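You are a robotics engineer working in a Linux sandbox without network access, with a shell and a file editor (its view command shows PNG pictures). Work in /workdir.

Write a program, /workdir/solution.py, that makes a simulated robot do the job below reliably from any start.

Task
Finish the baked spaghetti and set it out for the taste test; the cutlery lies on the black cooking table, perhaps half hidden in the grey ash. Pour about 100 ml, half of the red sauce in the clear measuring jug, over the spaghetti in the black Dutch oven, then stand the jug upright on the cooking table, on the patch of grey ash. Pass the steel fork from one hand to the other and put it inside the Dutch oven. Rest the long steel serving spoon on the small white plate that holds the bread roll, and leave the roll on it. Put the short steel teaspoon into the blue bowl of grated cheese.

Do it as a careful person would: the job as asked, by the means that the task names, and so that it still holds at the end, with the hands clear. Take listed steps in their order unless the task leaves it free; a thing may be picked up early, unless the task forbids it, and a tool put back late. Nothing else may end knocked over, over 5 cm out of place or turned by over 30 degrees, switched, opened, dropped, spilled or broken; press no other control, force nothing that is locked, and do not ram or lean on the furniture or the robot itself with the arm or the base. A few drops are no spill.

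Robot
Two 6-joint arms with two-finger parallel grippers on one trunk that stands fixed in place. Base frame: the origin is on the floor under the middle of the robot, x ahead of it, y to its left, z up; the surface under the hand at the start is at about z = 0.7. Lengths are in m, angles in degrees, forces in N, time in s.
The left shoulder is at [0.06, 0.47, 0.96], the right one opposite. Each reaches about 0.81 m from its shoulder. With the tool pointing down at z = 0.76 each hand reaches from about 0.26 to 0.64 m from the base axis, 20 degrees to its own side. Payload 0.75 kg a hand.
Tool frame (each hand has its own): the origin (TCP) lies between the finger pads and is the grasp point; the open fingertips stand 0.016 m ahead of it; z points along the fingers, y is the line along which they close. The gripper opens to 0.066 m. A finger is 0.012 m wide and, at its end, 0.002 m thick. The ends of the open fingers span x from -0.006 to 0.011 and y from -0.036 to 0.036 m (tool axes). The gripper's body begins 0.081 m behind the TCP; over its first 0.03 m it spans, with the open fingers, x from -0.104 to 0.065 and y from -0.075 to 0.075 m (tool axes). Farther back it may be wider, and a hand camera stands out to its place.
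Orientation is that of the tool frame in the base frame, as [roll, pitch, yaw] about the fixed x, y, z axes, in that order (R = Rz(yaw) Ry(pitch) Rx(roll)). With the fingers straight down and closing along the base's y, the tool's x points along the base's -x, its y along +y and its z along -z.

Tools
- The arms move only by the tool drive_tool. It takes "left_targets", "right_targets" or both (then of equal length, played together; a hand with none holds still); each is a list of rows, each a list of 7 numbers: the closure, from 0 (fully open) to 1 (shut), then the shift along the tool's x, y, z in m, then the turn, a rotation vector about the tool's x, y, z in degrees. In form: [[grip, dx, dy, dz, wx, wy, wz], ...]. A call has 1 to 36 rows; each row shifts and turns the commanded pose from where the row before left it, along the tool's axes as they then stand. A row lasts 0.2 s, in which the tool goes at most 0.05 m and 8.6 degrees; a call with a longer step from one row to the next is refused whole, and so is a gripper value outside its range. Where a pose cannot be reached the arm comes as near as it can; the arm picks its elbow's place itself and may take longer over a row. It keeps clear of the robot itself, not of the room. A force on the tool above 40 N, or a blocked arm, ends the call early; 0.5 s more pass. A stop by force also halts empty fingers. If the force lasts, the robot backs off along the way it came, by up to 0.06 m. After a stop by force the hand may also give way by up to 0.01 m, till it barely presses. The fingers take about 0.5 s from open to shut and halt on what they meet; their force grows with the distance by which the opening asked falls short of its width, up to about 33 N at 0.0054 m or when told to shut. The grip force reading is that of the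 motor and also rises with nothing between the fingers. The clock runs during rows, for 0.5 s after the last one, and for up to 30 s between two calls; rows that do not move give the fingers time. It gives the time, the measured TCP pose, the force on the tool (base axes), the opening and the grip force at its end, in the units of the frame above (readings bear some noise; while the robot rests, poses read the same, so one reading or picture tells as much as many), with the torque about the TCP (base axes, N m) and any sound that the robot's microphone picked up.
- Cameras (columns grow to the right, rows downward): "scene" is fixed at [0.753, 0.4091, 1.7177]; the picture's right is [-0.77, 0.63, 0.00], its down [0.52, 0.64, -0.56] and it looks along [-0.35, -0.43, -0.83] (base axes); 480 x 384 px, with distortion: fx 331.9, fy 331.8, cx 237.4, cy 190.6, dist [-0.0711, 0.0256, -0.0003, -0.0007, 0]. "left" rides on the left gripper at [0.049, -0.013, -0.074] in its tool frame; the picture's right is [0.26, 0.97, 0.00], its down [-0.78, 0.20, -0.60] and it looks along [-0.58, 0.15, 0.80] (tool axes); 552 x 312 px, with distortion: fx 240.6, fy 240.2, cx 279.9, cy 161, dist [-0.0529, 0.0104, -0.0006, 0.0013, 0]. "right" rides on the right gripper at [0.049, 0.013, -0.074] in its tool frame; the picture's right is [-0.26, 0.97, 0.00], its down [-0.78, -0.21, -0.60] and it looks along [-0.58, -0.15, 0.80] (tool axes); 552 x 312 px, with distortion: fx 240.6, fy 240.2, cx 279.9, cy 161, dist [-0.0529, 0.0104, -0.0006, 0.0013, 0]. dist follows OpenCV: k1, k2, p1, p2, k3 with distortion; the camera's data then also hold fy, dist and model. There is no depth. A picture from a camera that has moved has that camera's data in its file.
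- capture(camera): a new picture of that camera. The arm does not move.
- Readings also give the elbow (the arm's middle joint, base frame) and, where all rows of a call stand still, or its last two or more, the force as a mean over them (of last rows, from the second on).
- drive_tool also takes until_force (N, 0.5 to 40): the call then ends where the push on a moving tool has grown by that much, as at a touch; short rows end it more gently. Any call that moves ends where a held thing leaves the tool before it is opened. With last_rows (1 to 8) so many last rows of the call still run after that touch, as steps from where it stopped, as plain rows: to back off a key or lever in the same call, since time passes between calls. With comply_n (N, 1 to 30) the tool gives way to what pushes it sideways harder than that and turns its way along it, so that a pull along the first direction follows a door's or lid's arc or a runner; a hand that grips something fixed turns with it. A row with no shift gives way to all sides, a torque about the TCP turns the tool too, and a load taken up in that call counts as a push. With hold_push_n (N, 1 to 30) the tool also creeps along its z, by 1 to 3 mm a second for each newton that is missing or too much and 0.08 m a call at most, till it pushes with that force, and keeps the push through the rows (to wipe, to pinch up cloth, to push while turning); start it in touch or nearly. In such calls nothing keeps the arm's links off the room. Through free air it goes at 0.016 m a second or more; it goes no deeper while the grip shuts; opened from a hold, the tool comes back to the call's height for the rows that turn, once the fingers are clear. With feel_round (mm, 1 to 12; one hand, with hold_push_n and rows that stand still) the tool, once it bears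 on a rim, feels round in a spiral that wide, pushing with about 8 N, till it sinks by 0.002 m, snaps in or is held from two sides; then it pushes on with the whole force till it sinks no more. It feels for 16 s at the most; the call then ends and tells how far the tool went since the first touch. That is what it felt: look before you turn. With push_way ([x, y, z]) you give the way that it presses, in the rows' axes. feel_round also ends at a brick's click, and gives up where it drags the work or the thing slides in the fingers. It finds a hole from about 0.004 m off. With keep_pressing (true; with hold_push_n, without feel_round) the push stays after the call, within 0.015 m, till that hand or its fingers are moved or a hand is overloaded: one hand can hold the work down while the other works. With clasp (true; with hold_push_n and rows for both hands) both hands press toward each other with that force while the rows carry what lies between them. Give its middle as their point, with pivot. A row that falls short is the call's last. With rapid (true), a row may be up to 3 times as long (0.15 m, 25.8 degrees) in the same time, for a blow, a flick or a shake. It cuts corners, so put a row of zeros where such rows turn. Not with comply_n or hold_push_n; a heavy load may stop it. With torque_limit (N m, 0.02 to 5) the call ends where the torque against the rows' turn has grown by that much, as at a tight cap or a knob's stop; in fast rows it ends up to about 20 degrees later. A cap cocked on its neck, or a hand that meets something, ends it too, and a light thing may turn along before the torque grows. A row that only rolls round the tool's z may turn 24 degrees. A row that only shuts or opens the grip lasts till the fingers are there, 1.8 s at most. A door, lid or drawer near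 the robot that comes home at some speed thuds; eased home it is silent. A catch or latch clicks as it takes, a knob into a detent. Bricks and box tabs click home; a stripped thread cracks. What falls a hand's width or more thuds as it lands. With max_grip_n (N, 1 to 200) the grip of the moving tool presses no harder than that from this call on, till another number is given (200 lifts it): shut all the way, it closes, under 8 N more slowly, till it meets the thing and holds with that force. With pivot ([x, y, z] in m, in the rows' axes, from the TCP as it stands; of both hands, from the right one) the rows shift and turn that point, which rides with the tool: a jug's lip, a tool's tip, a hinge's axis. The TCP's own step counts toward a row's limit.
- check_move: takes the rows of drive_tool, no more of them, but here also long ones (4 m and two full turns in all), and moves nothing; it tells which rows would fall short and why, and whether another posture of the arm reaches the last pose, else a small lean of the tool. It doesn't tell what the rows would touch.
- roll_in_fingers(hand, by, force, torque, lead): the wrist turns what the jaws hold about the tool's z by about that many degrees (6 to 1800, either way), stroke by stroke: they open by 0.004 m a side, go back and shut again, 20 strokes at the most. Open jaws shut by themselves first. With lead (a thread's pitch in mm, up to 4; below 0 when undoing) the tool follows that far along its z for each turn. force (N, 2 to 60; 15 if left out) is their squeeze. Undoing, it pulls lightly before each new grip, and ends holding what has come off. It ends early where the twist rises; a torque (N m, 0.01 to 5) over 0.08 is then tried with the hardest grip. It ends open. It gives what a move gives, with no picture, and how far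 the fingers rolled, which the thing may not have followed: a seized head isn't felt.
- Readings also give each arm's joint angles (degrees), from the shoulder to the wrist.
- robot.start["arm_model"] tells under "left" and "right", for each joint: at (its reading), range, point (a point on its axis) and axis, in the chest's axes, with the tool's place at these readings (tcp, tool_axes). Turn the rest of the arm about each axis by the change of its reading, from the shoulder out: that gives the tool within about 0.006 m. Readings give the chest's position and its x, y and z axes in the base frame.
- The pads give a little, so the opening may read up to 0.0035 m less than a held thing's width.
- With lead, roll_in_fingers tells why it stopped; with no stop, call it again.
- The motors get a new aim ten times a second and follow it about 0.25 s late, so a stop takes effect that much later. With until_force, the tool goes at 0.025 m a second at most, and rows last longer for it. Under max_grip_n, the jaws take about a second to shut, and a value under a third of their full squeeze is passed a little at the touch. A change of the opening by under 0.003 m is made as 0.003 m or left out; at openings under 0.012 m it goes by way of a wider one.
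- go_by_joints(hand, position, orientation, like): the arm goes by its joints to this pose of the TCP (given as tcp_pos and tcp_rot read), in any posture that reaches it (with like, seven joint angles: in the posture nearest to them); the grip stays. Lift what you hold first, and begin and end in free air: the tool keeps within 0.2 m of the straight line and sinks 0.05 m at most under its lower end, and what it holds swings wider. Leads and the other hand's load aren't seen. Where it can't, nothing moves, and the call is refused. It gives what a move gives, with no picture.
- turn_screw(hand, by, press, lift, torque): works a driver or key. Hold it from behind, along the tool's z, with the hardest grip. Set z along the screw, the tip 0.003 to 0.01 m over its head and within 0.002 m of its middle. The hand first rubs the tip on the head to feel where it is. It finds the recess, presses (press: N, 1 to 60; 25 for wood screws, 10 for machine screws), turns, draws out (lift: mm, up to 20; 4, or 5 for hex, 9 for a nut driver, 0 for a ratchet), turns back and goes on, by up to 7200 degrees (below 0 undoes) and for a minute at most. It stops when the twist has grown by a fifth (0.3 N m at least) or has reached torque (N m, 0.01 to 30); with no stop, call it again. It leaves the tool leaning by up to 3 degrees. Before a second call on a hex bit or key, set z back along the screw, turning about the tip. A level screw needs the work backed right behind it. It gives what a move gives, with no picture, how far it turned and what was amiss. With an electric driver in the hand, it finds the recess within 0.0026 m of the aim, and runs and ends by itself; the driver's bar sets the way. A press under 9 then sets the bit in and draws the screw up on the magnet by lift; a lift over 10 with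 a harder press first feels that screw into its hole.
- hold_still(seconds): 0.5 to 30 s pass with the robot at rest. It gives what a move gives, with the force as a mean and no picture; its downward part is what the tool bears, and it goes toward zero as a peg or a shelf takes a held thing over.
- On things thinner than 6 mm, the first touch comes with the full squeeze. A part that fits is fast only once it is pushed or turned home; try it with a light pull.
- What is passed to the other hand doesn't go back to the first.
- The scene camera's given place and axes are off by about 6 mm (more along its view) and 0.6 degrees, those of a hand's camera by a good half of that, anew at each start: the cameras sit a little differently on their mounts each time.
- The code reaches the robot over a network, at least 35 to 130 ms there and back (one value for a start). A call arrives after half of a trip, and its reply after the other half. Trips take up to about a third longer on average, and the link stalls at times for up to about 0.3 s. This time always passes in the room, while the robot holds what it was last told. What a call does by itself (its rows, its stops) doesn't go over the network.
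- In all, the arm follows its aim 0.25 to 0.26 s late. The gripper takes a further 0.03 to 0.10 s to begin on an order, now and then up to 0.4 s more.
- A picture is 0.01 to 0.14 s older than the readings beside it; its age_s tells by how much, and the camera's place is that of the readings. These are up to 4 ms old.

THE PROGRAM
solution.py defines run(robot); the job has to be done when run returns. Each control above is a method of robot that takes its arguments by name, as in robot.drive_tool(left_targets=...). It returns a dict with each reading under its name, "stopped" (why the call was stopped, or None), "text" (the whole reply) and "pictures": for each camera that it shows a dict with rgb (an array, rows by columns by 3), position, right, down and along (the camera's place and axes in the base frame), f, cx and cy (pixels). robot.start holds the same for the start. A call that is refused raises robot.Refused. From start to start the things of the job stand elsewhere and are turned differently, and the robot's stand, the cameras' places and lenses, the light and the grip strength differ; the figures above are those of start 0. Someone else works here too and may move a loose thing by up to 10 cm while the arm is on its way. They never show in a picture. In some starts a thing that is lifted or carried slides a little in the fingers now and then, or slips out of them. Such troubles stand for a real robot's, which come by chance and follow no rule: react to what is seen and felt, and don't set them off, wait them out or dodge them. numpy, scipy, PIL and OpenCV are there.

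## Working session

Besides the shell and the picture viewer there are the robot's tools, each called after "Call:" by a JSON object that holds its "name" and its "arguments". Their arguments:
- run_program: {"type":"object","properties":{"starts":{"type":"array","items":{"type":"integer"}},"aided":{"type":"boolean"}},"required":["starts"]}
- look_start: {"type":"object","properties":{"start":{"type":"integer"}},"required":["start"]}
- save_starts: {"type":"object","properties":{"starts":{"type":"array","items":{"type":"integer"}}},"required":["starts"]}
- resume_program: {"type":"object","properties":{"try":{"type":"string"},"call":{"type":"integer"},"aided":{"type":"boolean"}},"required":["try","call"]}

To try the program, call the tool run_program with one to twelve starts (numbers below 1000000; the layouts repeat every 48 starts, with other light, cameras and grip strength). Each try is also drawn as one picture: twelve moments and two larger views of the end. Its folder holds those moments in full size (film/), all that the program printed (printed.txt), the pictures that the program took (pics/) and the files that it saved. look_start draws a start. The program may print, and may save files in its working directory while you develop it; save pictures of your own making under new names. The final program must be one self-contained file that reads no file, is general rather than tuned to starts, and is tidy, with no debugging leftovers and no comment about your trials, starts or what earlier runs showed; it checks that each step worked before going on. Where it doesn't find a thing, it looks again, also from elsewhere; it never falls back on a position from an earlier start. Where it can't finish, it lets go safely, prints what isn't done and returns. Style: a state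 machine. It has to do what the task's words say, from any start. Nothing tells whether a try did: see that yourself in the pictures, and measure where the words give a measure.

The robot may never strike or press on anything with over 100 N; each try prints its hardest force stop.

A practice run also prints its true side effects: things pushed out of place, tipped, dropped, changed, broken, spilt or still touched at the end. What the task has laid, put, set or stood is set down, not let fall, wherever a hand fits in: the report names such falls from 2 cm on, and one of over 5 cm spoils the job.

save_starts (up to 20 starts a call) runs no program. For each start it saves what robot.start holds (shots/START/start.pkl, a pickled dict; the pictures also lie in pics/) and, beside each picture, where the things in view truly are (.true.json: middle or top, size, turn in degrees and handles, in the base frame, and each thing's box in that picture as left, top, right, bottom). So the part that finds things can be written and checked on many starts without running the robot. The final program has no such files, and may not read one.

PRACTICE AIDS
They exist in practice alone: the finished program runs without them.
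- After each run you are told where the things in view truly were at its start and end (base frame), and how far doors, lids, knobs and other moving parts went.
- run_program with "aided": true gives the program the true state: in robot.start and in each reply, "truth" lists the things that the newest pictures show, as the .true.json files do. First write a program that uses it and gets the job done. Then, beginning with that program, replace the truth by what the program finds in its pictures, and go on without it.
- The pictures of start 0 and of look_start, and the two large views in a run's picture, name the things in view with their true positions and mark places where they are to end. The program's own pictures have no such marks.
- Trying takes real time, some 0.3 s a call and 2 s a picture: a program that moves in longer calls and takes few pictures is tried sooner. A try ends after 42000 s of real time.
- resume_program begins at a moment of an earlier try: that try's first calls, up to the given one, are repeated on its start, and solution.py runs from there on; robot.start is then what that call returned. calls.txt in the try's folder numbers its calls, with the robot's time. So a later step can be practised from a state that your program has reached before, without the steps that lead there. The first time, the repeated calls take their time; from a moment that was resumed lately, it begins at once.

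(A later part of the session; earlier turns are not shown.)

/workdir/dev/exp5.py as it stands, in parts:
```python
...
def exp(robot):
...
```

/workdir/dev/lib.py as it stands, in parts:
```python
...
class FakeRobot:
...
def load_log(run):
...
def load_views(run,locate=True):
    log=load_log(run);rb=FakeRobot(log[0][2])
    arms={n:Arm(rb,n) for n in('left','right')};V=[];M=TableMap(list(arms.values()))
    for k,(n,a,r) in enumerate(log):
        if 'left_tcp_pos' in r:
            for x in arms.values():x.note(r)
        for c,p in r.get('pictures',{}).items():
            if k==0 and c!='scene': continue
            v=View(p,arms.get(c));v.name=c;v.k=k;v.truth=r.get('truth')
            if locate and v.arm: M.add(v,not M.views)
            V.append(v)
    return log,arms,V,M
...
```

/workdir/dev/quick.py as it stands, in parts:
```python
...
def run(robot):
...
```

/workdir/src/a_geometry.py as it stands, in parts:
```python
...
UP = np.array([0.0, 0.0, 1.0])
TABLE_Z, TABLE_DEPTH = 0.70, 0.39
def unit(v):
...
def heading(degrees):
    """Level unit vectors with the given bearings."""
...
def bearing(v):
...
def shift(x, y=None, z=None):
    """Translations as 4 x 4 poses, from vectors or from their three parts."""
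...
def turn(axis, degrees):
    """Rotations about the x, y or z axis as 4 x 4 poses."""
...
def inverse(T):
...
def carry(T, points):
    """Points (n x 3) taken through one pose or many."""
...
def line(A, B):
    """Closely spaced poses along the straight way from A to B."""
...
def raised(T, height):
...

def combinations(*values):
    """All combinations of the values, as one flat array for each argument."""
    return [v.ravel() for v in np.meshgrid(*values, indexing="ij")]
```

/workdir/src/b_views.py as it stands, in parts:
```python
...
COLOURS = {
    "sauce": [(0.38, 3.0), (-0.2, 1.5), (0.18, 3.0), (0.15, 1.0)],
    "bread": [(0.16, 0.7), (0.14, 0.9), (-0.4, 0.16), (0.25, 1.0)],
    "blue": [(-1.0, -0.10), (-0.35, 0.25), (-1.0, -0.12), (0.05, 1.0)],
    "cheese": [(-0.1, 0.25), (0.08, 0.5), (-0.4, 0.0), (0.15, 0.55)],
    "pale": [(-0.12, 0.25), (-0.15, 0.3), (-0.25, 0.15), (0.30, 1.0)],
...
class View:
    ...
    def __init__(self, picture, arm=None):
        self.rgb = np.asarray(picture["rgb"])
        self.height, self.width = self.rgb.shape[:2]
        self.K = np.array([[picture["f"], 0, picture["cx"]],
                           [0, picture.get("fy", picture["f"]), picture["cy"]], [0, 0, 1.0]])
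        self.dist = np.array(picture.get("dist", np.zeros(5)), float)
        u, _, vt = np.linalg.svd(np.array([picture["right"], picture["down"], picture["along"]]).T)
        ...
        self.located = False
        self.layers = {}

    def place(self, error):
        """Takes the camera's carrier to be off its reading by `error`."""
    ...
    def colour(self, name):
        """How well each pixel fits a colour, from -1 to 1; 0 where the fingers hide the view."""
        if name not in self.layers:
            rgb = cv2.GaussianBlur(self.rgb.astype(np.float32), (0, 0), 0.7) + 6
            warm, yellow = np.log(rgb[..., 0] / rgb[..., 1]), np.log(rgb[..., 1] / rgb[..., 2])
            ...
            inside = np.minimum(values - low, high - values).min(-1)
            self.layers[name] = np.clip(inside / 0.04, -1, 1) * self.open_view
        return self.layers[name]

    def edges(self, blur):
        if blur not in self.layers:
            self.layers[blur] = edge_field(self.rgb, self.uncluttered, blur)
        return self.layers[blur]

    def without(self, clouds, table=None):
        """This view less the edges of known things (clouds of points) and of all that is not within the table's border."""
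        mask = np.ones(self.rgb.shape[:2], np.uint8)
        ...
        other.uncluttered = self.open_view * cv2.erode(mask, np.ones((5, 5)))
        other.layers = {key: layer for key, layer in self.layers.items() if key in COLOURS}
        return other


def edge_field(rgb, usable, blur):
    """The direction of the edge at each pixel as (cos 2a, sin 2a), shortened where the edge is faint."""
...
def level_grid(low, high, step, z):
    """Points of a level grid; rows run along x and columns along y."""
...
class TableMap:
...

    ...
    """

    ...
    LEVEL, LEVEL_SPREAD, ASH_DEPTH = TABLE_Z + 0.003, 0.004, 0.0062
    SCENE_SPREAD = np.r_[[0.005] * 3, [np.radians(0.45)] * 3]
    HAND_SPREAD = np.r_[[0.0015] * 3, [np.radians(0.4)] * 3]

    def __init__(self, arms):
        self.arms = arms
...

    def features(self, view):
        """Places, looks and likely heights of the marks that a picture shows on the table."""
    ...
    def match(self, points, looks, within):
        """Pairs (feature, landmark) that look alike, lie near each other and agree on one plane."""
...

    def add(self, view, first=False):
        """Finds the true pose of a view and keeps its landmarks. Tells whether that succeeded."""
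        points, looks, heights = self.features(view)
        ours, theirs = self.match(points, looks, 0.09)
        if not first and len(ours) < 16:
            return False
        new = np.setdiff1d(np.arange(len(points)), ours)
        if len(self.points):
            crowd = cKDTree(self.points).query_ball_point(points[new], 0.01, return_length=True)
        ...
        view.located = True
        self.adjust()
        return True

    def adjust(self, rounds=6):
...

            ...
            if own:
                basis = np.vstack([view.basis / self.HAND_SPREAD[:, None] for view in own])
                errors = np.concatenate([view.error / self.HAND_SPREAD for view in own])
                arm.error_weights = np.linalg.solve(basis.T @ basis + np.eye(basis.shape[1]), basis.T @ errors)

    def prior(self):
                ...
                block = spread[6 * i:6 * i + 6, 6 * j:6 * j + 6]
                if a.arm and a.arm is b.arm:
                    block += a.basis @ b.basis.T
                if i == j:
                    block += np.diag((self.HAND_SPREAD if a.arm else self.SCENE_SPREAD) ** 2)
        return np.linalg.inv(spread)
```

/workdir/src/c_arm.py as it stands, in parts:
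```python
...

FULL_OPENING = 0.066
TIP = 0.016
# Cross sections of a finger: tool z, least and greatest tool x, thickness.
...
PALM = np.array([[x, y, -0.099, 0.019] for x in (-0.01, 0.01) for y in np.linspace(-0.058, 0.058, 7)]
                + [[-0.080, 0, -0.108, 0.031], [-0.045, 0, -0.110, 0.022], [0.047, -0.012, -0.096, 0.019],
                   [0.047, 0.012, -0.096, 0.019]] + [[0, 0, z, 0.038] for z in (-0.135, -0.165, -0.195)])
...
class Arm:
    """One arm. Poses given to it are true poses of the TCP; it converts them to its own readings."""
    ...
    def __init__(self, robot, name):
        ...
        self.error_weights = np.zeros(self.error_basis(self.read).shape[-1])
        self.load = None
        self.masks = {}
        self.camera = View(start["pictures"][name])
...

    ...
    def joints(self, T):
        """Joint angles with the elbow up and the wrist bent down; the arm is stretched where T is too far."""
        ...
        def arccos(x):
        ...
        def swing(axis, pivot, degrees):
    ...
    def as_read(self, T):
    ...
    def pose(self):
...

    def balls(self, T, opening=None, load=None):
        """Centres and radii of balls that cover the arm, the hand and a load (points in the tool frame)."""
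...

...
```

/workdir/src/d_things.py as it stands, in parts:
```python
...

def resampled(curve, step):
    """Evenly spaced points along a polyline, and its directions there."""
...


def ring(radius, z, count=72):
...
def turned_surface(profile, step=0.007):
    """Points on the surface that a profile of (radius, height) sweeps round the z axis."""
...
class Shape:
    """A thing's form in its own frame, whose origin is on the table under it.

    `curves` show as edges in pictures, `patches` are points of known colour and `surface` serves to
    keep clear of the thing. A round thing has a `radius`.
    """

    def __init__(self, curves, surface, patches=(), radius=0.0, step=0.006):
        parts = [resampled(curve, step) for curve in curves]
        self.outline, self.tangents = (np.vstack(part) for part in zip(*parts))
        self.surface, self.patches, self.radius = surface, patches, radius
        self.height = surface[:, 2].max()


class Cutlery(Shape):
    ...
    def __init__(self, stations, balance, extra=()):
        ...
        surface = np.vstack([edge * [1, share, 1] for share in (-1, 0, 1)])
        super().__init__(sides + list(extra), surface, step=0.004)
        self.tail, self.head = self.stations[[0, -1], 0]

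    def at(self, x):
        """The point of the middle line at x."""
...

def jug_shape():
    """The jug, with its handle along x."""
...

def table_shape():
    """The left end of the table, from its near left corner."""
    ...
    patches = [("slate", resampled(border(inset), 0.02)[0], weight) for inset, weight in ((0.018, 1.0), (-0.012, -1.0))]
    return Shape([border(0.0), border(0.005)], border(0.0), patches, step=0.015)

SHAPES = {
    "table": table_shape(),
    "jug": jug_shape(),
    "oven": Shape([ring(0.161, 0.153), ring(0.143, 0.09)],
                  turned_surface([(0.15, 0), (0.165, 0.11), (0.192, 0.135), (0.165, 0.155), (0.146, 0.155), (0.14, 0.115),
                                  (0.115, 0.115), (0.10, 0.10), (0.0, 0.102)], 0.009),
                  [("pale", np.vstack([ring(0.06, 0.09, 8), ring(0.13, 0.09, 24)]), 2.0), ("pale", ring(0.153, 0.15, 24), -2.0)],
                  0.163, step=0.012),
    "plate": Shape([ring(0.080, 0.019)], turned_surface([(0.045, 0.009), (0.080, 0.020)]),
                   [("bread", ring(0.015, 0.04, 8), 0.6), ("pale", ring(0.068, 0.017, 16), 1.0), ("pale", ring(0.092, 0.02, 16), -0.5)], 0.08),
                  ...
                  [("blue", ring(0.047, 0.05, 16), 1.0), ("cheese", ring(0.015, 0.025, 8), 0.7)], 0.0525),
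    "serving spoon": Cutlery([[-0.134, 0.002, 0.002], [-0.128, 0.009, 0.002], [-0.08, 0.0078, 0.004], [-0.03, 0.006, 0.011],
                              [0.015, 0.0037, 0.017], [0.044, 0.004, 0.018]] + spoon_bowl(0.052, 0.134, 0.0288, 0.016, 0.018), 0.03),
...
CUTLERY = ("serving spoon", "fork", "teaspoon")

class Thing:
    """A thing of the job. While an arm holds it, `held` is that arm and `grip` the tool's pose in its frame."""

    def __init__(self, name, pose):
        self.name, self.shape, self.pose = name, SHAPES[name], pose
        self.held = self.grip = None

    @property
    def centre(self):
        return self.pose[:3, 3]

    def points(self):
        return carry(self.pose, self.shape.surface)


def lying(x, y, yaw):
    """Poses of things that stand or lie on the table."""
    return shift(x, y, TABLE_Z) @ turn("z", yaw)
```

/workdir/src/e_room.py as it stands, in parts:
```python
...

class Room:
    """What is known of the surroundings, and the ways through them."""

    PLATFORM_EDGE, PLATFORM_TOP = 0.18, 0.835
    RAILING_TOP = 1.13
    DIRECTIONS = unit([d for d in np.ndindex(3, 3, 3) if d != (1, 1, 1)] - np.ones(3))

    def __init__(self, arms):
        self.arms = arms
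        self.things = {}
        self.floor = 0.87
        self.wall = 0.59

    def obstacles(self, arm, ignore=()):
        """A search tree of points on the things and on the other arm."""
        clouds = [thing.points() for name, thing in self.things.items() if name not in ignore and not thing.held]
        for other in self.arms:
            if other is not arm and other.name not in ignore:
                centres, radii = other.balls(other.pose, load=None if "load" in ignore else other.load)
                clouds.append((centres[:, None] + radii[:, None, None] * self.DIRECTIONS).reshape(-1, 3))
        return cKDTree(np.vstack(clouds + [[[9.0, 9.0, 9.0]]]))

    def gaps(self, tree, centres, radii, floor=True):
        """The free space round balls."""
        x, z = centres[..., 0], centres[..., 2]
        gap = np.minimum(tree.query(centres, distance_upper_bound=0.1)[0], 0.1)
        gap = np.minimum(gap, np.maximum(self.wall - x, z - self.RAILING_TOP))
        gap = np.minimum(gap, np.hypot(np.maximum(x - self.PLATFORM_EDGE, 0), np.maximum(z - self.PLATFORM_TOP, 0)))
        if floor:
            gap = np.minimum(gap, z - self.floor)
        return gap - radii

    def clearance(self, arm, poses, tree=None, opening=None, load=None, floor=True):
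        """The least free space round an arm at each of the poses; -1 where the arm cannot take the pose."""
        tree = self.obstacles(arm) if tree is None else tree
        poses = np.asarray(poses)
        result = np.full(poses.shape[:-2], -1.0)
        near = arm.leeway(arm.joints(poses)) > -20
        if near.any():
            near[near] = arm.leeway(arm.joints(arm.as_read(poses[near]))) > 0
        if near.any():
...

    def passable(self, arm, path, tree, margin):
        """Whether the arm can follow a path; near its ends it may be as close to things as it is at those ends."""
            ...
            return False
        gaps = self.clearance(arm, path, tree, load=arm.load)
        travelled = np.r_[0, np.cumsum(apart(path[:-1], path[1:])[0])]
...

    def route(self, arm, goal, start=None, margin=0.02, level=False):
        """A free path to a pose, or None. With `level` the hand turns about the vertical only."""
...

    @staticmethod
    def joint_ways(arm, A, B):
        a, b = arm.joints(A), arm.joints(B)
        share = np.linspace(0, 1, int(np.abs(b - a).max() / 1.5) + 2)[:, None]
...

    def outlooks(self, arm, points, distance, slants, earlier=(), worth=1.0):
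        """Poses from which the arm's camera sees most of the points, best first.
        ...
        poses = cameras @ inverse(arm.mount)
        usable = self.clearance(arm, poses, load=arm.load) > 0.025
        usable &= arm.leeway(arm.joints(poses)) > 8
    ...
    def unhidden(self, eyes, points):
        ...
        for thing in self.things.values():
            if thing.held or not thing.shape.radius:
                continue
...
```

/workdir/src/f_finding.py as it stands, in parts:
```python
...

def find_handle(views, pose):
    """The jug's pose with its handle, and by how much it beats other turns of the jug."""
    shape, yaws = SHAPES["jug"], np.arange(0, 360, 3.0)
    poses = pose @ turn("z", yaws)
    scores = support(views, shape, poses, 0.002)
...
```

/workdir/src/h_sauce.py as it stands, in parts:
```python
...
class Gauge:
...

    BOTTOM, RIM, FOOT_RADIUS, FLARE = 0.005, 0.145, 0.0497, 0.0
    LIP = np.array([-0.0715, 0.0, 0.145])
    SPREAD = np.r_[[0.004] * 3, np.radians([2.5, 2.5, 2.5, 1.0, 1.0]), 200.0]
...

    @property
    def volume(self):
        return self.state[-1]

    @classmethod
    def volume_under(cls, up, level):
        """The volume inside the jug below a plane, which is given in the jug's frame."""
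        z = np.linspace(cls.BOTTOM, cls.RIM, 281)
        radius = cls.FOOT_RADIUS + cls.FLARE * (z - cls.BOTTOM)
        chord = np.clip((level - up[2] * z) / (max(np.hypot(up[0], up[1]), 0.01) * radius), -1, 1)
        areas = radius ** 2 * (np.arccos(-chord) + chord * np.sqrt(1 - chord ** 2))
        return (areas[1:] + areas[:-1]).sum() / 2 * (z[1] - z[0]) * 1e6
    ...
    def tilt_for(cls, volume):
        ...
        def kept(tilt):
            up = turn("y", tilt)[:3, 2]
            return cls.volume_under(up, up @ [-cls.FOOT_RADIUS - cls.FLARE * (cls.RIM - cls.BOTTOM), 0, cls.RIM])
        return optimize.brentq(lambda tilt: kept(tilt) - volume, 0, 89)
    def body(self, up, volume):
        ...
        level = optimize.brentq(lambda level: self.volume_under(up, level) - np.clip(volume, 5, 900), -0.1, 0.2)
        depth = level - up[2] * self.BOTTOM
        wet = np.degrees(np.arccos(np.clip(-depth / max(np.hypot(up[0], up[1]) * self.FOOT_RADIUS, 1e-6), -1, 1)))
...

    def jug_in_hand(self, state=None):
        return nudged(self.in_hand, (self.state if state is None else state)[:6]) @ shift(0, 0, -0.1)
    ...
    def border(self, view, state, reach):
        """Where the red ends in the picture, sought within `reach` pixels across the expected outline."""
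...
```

View /workdir/dev/v.png

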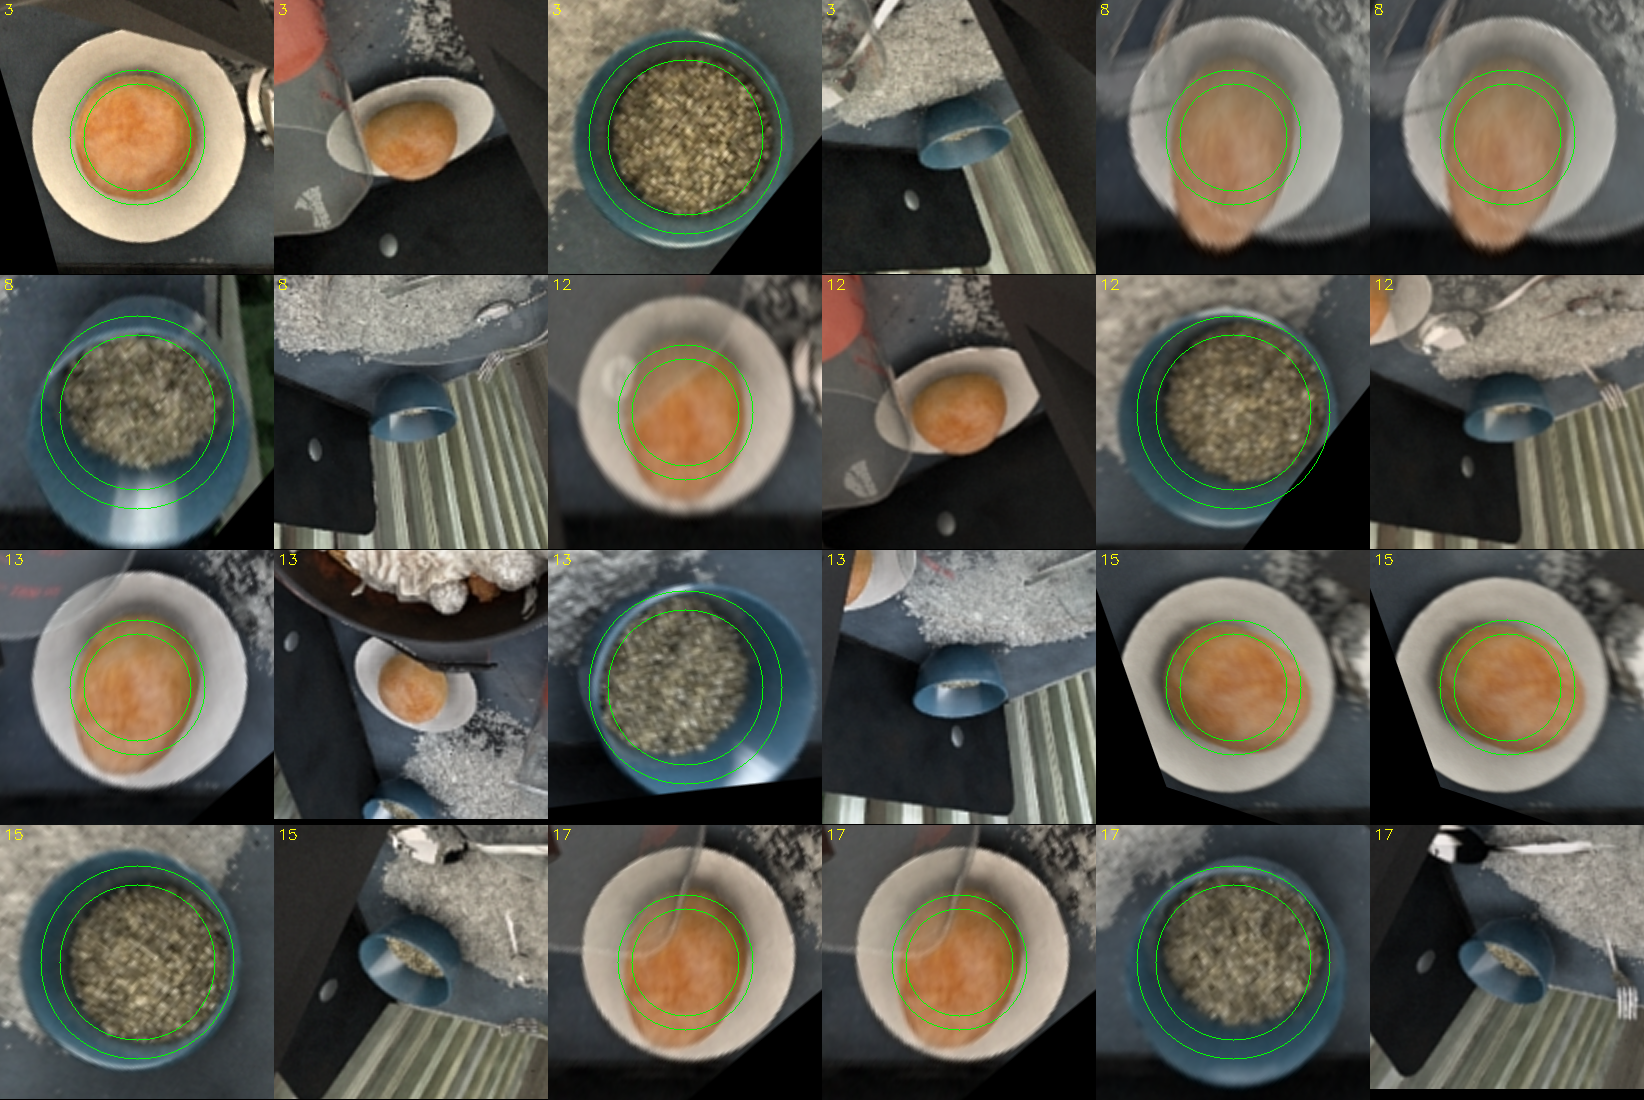

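```bash
cd /workdir && cp -r src src_old1 && python3 - <<'E'
import re
def sub(f,a,b,n=1):
    s=open(f).read();assert a in s,(f,a);open(f,'w').write(s.replace(a,b) if n==0 else s.replace(a,b,n))
# geometry
sub('src/a_geometry.py','''def combinations(''','''def withdrawn(T, distance):
    return T @ shift(0, 0, -distance)


def combinations(''')
# views
sub('src/b_views.py','''            self.layers[name] = np.clip(inside / 0.04, -1, 1) * self.open_view
        return self.layers[name]''','''            self.colours[name] = np.clip(inside / 0.04, -1, 1)
        return self.colours[name] * self.uncluttered''')
sub('src/b_views.py','''        if name not in self.layers:
            rgb''','''        if name not in self.colours:
            rgb''')
sub('src/b_views.py','''        self.layers = {}

    def place''','''        self.colours, self.fields = {}, {}

    def place''')
sub('src/b_views.py','''        if blur not in self.layers:
            self.layers[blur] = edge_field(self.rgb, self.uncluttered, blur)
        return self.layers[blur]''','''        if blur not in self.fields:
            self.fields[blur] = edge_field(self.rgb, self.uncluttered, blur)
        return self.fields[blur]''')
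sub('src/b_views.py','''        other.layers = {key: layer for key, layer in self.layers.items() if key in COLOURS}
''','''        other.fields = {}
''')
sub('src/b_views.py','"""This view less the edges of known things (clouds of points) and of all that is not within the table\'s border."""','"""This view less the known things (clouds of points) and all that is not within the table\'s border."""')
sub('src/b_views.py','0 where the fingers hide the view','0 where the view is hidden')
sub('src/b_views.py','''    SCENE_SPREAD = np.r_[[0.005] * 3, [np.radians(0.45)] * 3]
    HAND_SPREAD = np.r_[[0.0015] * 3, [np.radians(0.4)] * 3]
''','''    SPREAD = np.r_[[0.0015] * 3, [np.radians(0.4)] * 3]
    FOUNDING_VIEWS, LATER_VIEWS = 8, 6
''')
sub('src/b_views.py','''        new = np.setdiff1d(np.arange(len(points)), ours)
''','''        if len(self.views) == self.FOUNDING_VIEWS + self.LATER_VIEWS:
            del self.views[self.FOUNDING_VIEWS], self.sightings[self.FOUNDING_VIEWS]
        new = np.setdiff1d(np.arange(len(points) if len(self.views) < self.FOUNDING_VIEWS else 0), ours)
''')
sub('src/b_views.py','''                basis = np.vstack([view.basis / self.HAND_SPREAD[:, None] for view in own])
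                errors = np.concatenate([view.error / self.HAND_SPREAD for view in own])
''','''                weights = [1 / self.SPREAD] * (len(own) - 1) + [2.5 / self.SPREAD]
                basis = np.vstack([view.basis * weight[:, None] for view, weight in zip(own, weights)])
                errors = np.concatenate([view.error * weight for view, weight in zip(own, weights)])
''')
sub('src/b_views.py','if a.arm and a.arm is b.arm:','if a.arm is b.arm:')
sub('src/b_views.py','np.diag((self.HAND_SPREAD if a.arm else self.SCENE_SPREAD) ** 2)','np.diag(self.SPREAD ** 2)')
sub('src/b_views.py','''    def add(self, view, first=False):
        """Finds the true pose of a view and keeps its landmarks. Tells whether that succeeded."""
        points, looks, heights = self.features(view)
        ours, theirs = self.match(points, looks, 0.09)
        if not first and len(ours) < 16:
            return False
''','''    def add(self, view):
        """Finds the true pose of a view, if it shows enough of the landmarks. The first views found the map."""
        points, looks, heights = self.features(view)
        ours, theirs = self.match(points, looks, 0.09)
        if self.views and len(ours) < 16:
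            return
''')
sub('src/b_views.py','''        self.adjust()
        return True
''','''        self.adjust()
''')
sub('dev/lib.py','M.add(v,not M.views)','M.add(v)')
# arm
sub('src/c_arm.py','''        self.load = None
''','''        self.held = None
''')
sub('src/c_arm.py','''    def balls(self''','''    @property
    def load(self):
        """Points on the held thing, in the tool frame."""
        return carry(inverse(self.held.grip), self.held.shape.rough) if self.held else None

    def balls(self''')
# things
s=open('src/d_things.py').read()
s=s.replace('''    `curves` show as edges in pictures, `patches` are points of known colour and `surface` serves to
    keep clear of the thing. A round thing has a `radius`.
    """

    def __init__(self, curves, surface, patches=(), radius=0.0, step=0.006):
        parts = [resampled(curve, step) for curve in curves]
        self.outline, self.tangents = (np.vstack(part) for part in zip(*parts))
        self.surface, self.patches, self.radius = surface, patches, radius
        self.height = surface[:, 2].max()
''','''    `curves` show as edges in pictures, `patches` are points of known colour and `surface` serves to
    keep clear of the thing. `usual` is the evidence that pictures give of it. A round thing has a `radius`.
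    """

    def __init__(self, curves, surface, usual, patches=(), radius=0.0, step=0.006):
        parts = [resampled(curve, step) for curve in curves]
        self.outline, self.tangents = (np.vstack(part) for part in zip(*parts))
        self.surface, self.usual, self.patches, self.radius = surface, usual, patches, radius
        self.rough = surface[np.unique(np.round(surface / 0.022), axis=0, return_index=True)[1]]
        self.height = surface[:, 2].max()
''')
s=s.replace("super().__init__(sides + list(extra), surface, step=0.004)","super().__init__(sides + list(extra), surface, 0.5, step=0.004)")
a=s.index('def jug_shape');b=s.index('def table_shape')
s=s[:a]+'''def jug_shape(volume):
    """The jug with so many ml of sauce, its handle along x."""
    level = SAUCE_BOTTOM + volume * 1e-6 / (np.pi * SAUCE_RADIUS ** 2)
    rim = ring(0.0595 + 0.012 * np.exp(-((np.linspace(0, 360, 145) - 180) / 17) ** 2), 0.145, 144)
    bar = np.array([[0.060, 0, 0.134], [0.085, 0, 0.134], [0.096, 0, 0.128], [0.099, 0, 0.115], [0.099, 0, 0.040]])
    sides = [bar + [0, y, 0] for y in (-0.01, 0.01)]
    surface = np.vstack([turned_surface([(0.049, 0), (0.060, 0.145)]), rim] + [resampled(side, 0.005)[0] for side in sides])
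    patches = [("sauce", np.vstack([ring(0.02, level, 6), ring(0.04, level, 12)]), 1.0)]
    return Shape([rim, ring(SAUCE_RADIUS, level)] + sides, surface, 0.5, patches, 0.06, step=0.005)


'''+s[b:]
s=s.replace("Shape([border(0.0), border(0.005)], border(0.0), patches","Shape([border(0.0), border(0.005)], border(0.0), 0.85, patches")
s=s.replace('"jug": jug_shape(),','"jug": jug_shape(2 * PORTION),')
s=s.replace('''(0.0, 0.102)], 0.009),
''','''(0.0, 0.102)], 0.009), 0.8,
''')
a=s.index('    "plate": Shape(');b=s.index('    "serving spoon": Cut')
s=s[:a]+'''    "plate": Shape([ring(0.080, 0.019)], turned_surface([(0.045, 0.009), (0.080, 0.019)], 0.005), 1.3,
                   [("bread", ring(0.015, 0.04, 8), 0.6), ("pale", ring(0.068, 0.017, 16), 1.0), ("pale", ring(0.092, 0.02, 16), -0.5)], 0.08),
    "roll": Shape([ring(0.044, 0.024)], turned_surface([(0.042, 0.012), (0.045, 0.022), (0.040, 0.034), (0.026, 0.046), (0.0, 0.051)], 0.005), 0.7,
                  [("bread", ring(0.034, 0.03, 16), 1.5), ("bread", ring(0.056, 0.035, 16), -1.5)], 0.045),
    "bowl": Shape([ring(0.0525, 0.055)], turned_surface([(0.035, 0.0), (0.046, 0.025), (0.0525, 0.056), (0.042, 0.033), (0.0, 0.033)], 0.005), 0.8,
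                  [("blue", ring(0.047, 0.05, 16), 1.0), ("cheese", ring(0.015, 0.025, 8), 0.7)], 0.0525),
'''+s[b:]
s=s.replace('''def resampled(curve''','''PORTION = 100.0
SAUCE_RADIUS, SAUCE_BOTTOM = 0.0497, 0.005


def resampled(curve''',1)
a=s.index('class Thing')
s=s[:a]+'''class Thing:
    """A thing of the job. `pose` is None until it is found; while it is held, `grip` is the tool's pose in its frame."""

    def __init__(self, name, pose=None):
        self.name, self.shape, self.pose = name, SHAPES[name], pose
        self.grip = None
        self.done = False

    @property
    def centre(self):
        return self.pose[:3, 3]

    @property
    def standing(self):
        """Whether it rests at a known place."""
        return self.pose is not None and self.grip is None

    def points(self):
        return carry(self.pose, self.shape.surface)


def lying(x, y, yaw):
    """Poses of things that stand or lie on the table."""
    return shift(x, y, TABLE_Z) @ turn("z", yaw)


class Grips:
    """Ways to take a thing: poses of the tool in its frame, their costs, the fingers' opening on the way in,
    and the least and the greatest opening once they hold it."""

    def __init__(self, poses, costs, opening, widths):
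        self.poses, self.costs, self.opening, self.widths = poses, costs + np.zeros(len(poses)), opening, widths


def edge_grips(name, places, best):
    """From above on the edges of a handle, leaning along it, the fingertips clear of the table."""
    x, lean, flip = combinations(places, (-35, -18, 0, 18, 35), (0, 180))
    spots, angle = SHAPES[name].at(x), np.radians(np.abs(lean))
    depth = np.minimum((spots[:, 2] - 0.002 - 0.005 * np.sin(angle)) / np.cos(angle), 0.009)
    poses = shift(spots) @ turn("y", 180 + lean) @ turn("z", flip) @ shift(0, 0, depth - TIP)
    return Grips(poses, np.abs(x - best) / 0.025 + (lean / 35) ** 2 + (0.009 - depth) / 0.004, 0.028, (0.0004, 0.016))


def side_grips(places):
    """From the side on the flat faces of the fork's handle, to take it from the other hand."""
    x, side, flip = combinations(places, (-90, 90), (0, 180))
    poses = shift(SHAPES["fork"].at(x)) @ turn("x", side) @ turn("z", flip) @ shift(0, 0, -0.003)
    return Grips(poses, 0.0, 0.034, (0.0004, 0.012))


def wall_grips():
    """On the jug's wall, away from the handle and the spout."""
    side, angle, flip = combinations((-1, 1), np.arange(35, 146, 15), (-90, 90))
    poses = turn("z", side * angle) @ shift(0.0585, 0, 0.145) @ turn("y", 5) @ turn("x", 180) @ turn("z", flip) @ shift(0, 0, 0.022)
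    return Grips(poses, 0.0, 0.036, (0.001, 0.007))


# For pouring, one finger lies on the handle's bar and the other inside the wall, so that the jug cannot swing.
POURING_GRIPS = Grips(shift(0.0775, 0, 0.108) @ turn("x", 180) @ turn("z", [-90, 90]), [0.0, 1.0], FULL_OPENING, (0.042, 0.054))
GRIPS = {
    "jug": wall_grips(),
    "serving spoon": edge_grips("serving spoon", (-0.02, -0.005, 0.01, 0.025), 0.0),
    "fork": edge_grips("fork", (-0.02, -0.008, 0.004), 0.0),
    "teaspoon": edge_grips("teaspoon", (-0.014, -0.004, 0.006), 0.0),
}
'''
open('src/d_things.py','w').write(s)
sub('src/h_sauce.py','BOTTOM, RIM, FOOT_RADIUS, FLARE = 0.005, 0.145, 0.0497, 0.0\n','RIM = 0.145\n')
s=open('src/h_sauce.py').read()
s=s.replace('''        z = np.linspace(cls.BOTTOM, cls.RIM, 281)
        radius = cls.FOOT_RADIUS + cls.FLARE * (z - cls.BOTTOM)
        chord = np.clip((level - up[2] * z) / (max(np.hypot(up[0], up[1]), 0.01) * radius), -1, 1)
        areas = radius ** 2''','''        z = np.linspace(SAUCE_BOTTOM, cls.RIM, 281)
        chord = np.clip((level - up[2] * z) / (max(np.hypot(up[0], up[1]), 0.01) * SAUCE_RADIUS), -1, 1)
        areas = SAUCE_RADIUS ** 2''').replace('[-cls.FOOT_RADIUS - cls.FLARE * (cls.RIM - cls.BOTTOM), 0, cls.RIM]','[-SAUCE_RADIUS, 0, cls.RIM]')
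a=s.index('        depth = level');b=s.index('    def jug_in_hand')
s=s[:a]+'''        depth = level - up[2] * SAUCE_BOTTOM
        wet = np.degrees(np.arccos(np.clip(-depth / max(np.hypot(up[0], up[1]) * SAUCE_RADIUS, 1e-6), -1, 1)))
        foot = SAUCE_RADIUS * heading(bearing(-up) + np.linspace(-wet, wet, 61)) + SAUCE_BOTTOM * UP
        rise = np.clip((level - foot @ up) / max(up[2], 1e-3), 0, self.RIM - SAUCE_BOTTOM)
        return np.vstack([foot, foot + rise[:, None] * UP])

'''+s[b:]
open('src/h_sauce.py','w').write(s)
# room
s=open('src/e_room.py').read()
a=s.index('class Room');b=s.index('    def passable')
s=s[:a]+'''class Room:
    """What is known of the surroundings, and the ways through them.
    `floor` is the height under which a moving arm must not go unless it is at work there."""

    PLATFORM_EDGE, PLATFORM_TOP = 0.18, 0.835
    RAILING_TOP = 1.13
    OVER_ALL, OVER_TABLE = 0.87, 0.725
    DIRECTIONS = unit([d for d in np.ndindex(3, 3, 3) if d != (1, 1, 1)] - np.ones(3))

    def __init__(self, arms):
        self.arms = arms
        self.things = {name: Thing(name) for name in ("oven", "plate", "roll", "bowl", "jug") + CUTLERY}
        self.table = Thing("table")
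        self.floor = self.OVER_ALL

    @property
    def wall(self):
        """Where the wind shield and the railing stand behind the table."""
        return self.table.centre[0] + TABLE_DEPTH if self.table.standing else 0.59

    def obstacles(self, ignore=(), arm=None):
        """A search tree of points on the things, and on an arm."""
        clouds = [thing.points() for thing in self.things.values() if thing.standing and thing not in ignore]
        if arm:
            centres, radii = arm.balls(arm.pose, load=arm.load)
            clouds.append((centres[:, None] + radii[:, None, None] * self.DIRECTIONS).reshape(-1, 3))
        return cKDTree(np.vstack(clouds + [[[9.0, 9.0, 9.0]]]))

    def other(self, arm):
        return self.arms[1 - self.arms.index(arm)]

    def gaps(self, tree, centres, radii, floor=0.0):
        """The free space round balls."""
        x, z = centres[..., 0], centres[..., 2]
        gap = np.minimum(tree.query(centres, distance_upper_bound=0.07)[0], 0.07)
        gap = np.minimum(gap, np.maximum(self.wall - x, z - self.RAILING_TOP))
        gap = np.minimum(gap, np.hypot(np.maximum(x - self.PLATFORM_EDGE, 0), np.maximum(z - self.PLATFORM_TOP, 0)))
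        return np.minimum(gap, z - floor) - radii

    def clearance(self, arm, poses, tree, opening=None, load=None, floor=0.0):
        """The least free space round an arm at each of the poses; -1 where the arm cannot take the pose."""
        result = np.full(poses.shape[:-2], -1.0)
        near = arm.leeway(arm.joints(poses)) > -20
        if near.any():
            near[near] = arm.leeway(arm.joints(arm.as_read(poses[near]))) > 0
        if near.any():
            centres, radii = arm.balls(poses[near], opening, load)
            gaps = self.gaps(tree, centres, radii, floor).min(-1)
            camera = carry(poses[near], PALM[14:15, :3])
            folded = np.linalg.norm(centres[:, -8:] - camera, axis=-1).min(-1) < 0.072
            result[near] = np.where(folded, -1.0, gaps)
        return result

    def difficulty(self, arm, poses, opening, ignore):
        """The cost of taking or leaving something at each of the poses; infinite where the hand does not fit in."""
        ways = np.stack([poses, withdrawn(poses, 0.035), withdrawn(poses, 0.075), raised(poses, 0.07)])
        gap = self.clearance(arm, ways, self.obstacles(ignore), opening).min(0)
        leeway = arm.leeway(arm.joints(arm.as_read(ways))).min(0)
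        cost = np.maximum(0.022 - gap, 0) / 0.006 + np.maximum(12 - leeway, 0) / 5
        return np.where((gap > 0.006) & (leeway > 2), cost, np.inf)

    def transfers(self, arm, thing, grips, goals, costs, ignore=(), count=1):
        """The cheapest ways (cost, grip, goal) for an arm to bring a thing to one of the goals."""
        if arm.held is thing:
            poses, first = thing.grip[None], np.zeros(1)
        else:
            poses = grips.poses
            first = grips.costs + self.difficulty(arm, thing.pose @ poses, grips.opening, (thing,))
        total = (first[:, None] + costs).ravel()
        order = np.argsort(total)[:min(np.isfinite(total).sum(), 40000)]
        grip, goal = np.divmod(order, len(goals))
        within = arm.leeway(arm.joints(goals[goal] @ poses[grip])) > -6
        order, grip, goal = order[within], grip[within], goal[within]
        opening = min(grips.opening, np.mean(grips.widths) + RELEASE)
        found = []
        for start in range(0, len(order), 300):
            if len(found) >= count and total[order[start]] > found[count - 1][0] - 0.5:
                break
            part = slice(start, start + 300)
            full = total[order[part]] + self.difficulty(arm, goals[goal[part]] @ poses[grip[part]], opening, (thing, *ignore))
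            found += [way for way in zip(full, poses[grip[part]], goals[goal[part]]) if np.isfinite(way[0])]
            found.sort(key=lambda way: way[0])
        return found[:count]

    def free_places(self, thing, spots, turns=30, ignore=()):
        """Poses at the given spots of the table in which a thing has room, and their costs."""
        k, yaw = combinations(np.arange(len(spots)), np.arange(0, 360, turns))
        poses = lying(spots[k, 0], spots[k, 1], yaw)
        points = carry(poses, thing.shape.rough)
        foot = carry(inverse(self.table.pose), points[:, thing.shape.rough[:, 2] < 0.025])
        gap = self.gaps(self.obstacles((thing, *ignore)), points, 0.0).min(-1)
        gap = np.minimum(gap, np.minimum(foot[..., 0], -foot[..., 1]).min(-1))
        for other in self.things.values():
            if other.standing and other is not thing and other.shape.radius:
                gap = np.minimum(gap, np.linalg.norm(spots[k, :2] - other.centre[:2], axis=1) - other.shape.radius)
        return poses[gap > 0.016], np.maximum(0.04 - gap[gap > 0.016], 0) / 0.01

'''+s[b:]
s=s.replace("gaps = self.clearance(arm, path, tree, load=arm.load)","gaps = self.clearance(arm, path, tree, load=arm.load, floor=self.floor)")
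a=s.index('    def route');b=s.index('    @staticmethod\n    def joint_ways')
s=s[:a]+'''    def route(self, arm, goal):
        """A free path to a pose, or None."""
        start, tree = arm.pose, self.obstacles(arm=self.other(arm))
        for margin in (0.03, 0.012):
            for height in min(start[2, 3], goal[2, 3]) + np.array([0, 0.015, 0.04, 0.08, 0.13, 0.18, 0.24, 0.30]):
                A, B = (raised(T, max(0, height - T[2, 3])) for T in (start, goal))
                for middle in self.ways(arm, A, B):
                    path = np.concatenate([line(start, A), middle, line(B, goal)])
                    if self.passable(arm, path, tree, margin):
                        return path
        return None

'''+s[b:]
s=s.replace('''    def joint_ways(arm, A, B):
''','''    def ways(arm, A, B):
        """Ways from A to B. They keep an upright hand upright."""
''')
a=s.index('    @staticmethod\n    def level_ways');b=s.index('    def outlooks')
s=s[:a]+s[b:]
s=s.replace("usable = self.clearance(arm, poses, load=arm.load) > 0.025","usable = self.clearance(arm, poses, self.obstacles(arm=self.other(arm)), load=arm.load, floor=self.floor) > 0.025")
s=s.replace("earlier=(), worth=1.0):","earlier=()):").replace(" * worth\n","\n")
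s=s.replace("if thing.held or not thing.shape.radius:","if not (thing.standing and thing.shape.radius):")
open('src/e_room.py','w').write(s)
sub('src/c_arm.py','FULL_OPENING = 0.066\n','FULL_OPENING, RELEASE = 0.066, 0.016\n')
sub('src/f_finding.py','''def find_handle(views, pose):
    """The jug's pose with its handle, and by how much it beats other turns of the jug."""
    shape, yaws = SHAPES["jug"], np.arange(0, 360, 3.0)
''','''def find_handle(views, shape, pose):
    """The jug's pose with its handle, and by how much it beats other turns of the jug."""
    yaws = np.arange(0, 360, 3.0)
''')
E
cat > dev/t27.py <<'E'
from lib import *
import cProfile,pstats
log=load_log('011_start12');rb=FakeRobot(log[0][2]);L,R=arms=[Arm(rb,n) for n in('left','right')];room=Room(arms)
R.read=shift(0.28,-.47,1.12)@turn('y',180)
zone=level_grid((.24,-.02),(.64,.40),.04,.705).reshape(-1,3)
def f():
    P=room.outlooks(L,zone,.36,(0,12,24));print(len(P));print(room.route(L,P[0]) is not None)
cProfile.run('f()','/tmp/p');pstats.Stats('/tmp/p').sort_stats('cumtime').print_stats(10)
print({k:len(s.rough) for k,s in SHAPES.items()})
E
python3 dev/t27.py | cut -c1-150
```

```text
747
True
Fri Jan  1 22:07:25 2027    /tmp/p

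         24271 function calls in 0.064 seconds

   Ordered by: cumulative time
   List reduced from 208 to 10 due to restriction <10>

   ncalls  tottime  percall  cumtime  percall filename:lineno(function)
        1    0.000    0.000    0.064    0.064 {built-in method builtins.exec}
        1    0.000    0.000    0.064    0.064 <string>:1(<module>)
        1    0.000    0.000    0.064    0.064 /workdir/dev/t27.py:6(f)
        1    0.001    0.001    0.049    0.049 /workdir/src/e_room.py:133(outlooks)
        2    0.001    0.000    0.035    0.017 /workdir/src/e_room.py:42(clearance)
        7    0.001    0.000    0.020    0.003 /workdir/src/c_arm.py:99(error_basis)
        2    0.001    0.000    0.016    0.008 /workdir/src/c_arm.py:129(as_read)
        1    0.000    0.000    0.015    0.015 /workdir/src/e_room.py:112(route)
        2    0.011    0.006    0.012    0.006 /workdir/src/e_room.py:34(gaps)
      112    0.002    0.000    0.010    0.000 /workdir/src/c_arm.py:106(swing)


{'table': 3, 'jug': 164, 'oven': 753, 'plate': 66, 'roll': 37, 'bowl': 57, 'serving spoon': 22, 'fork': 20, 'teaspoon': 14}
```

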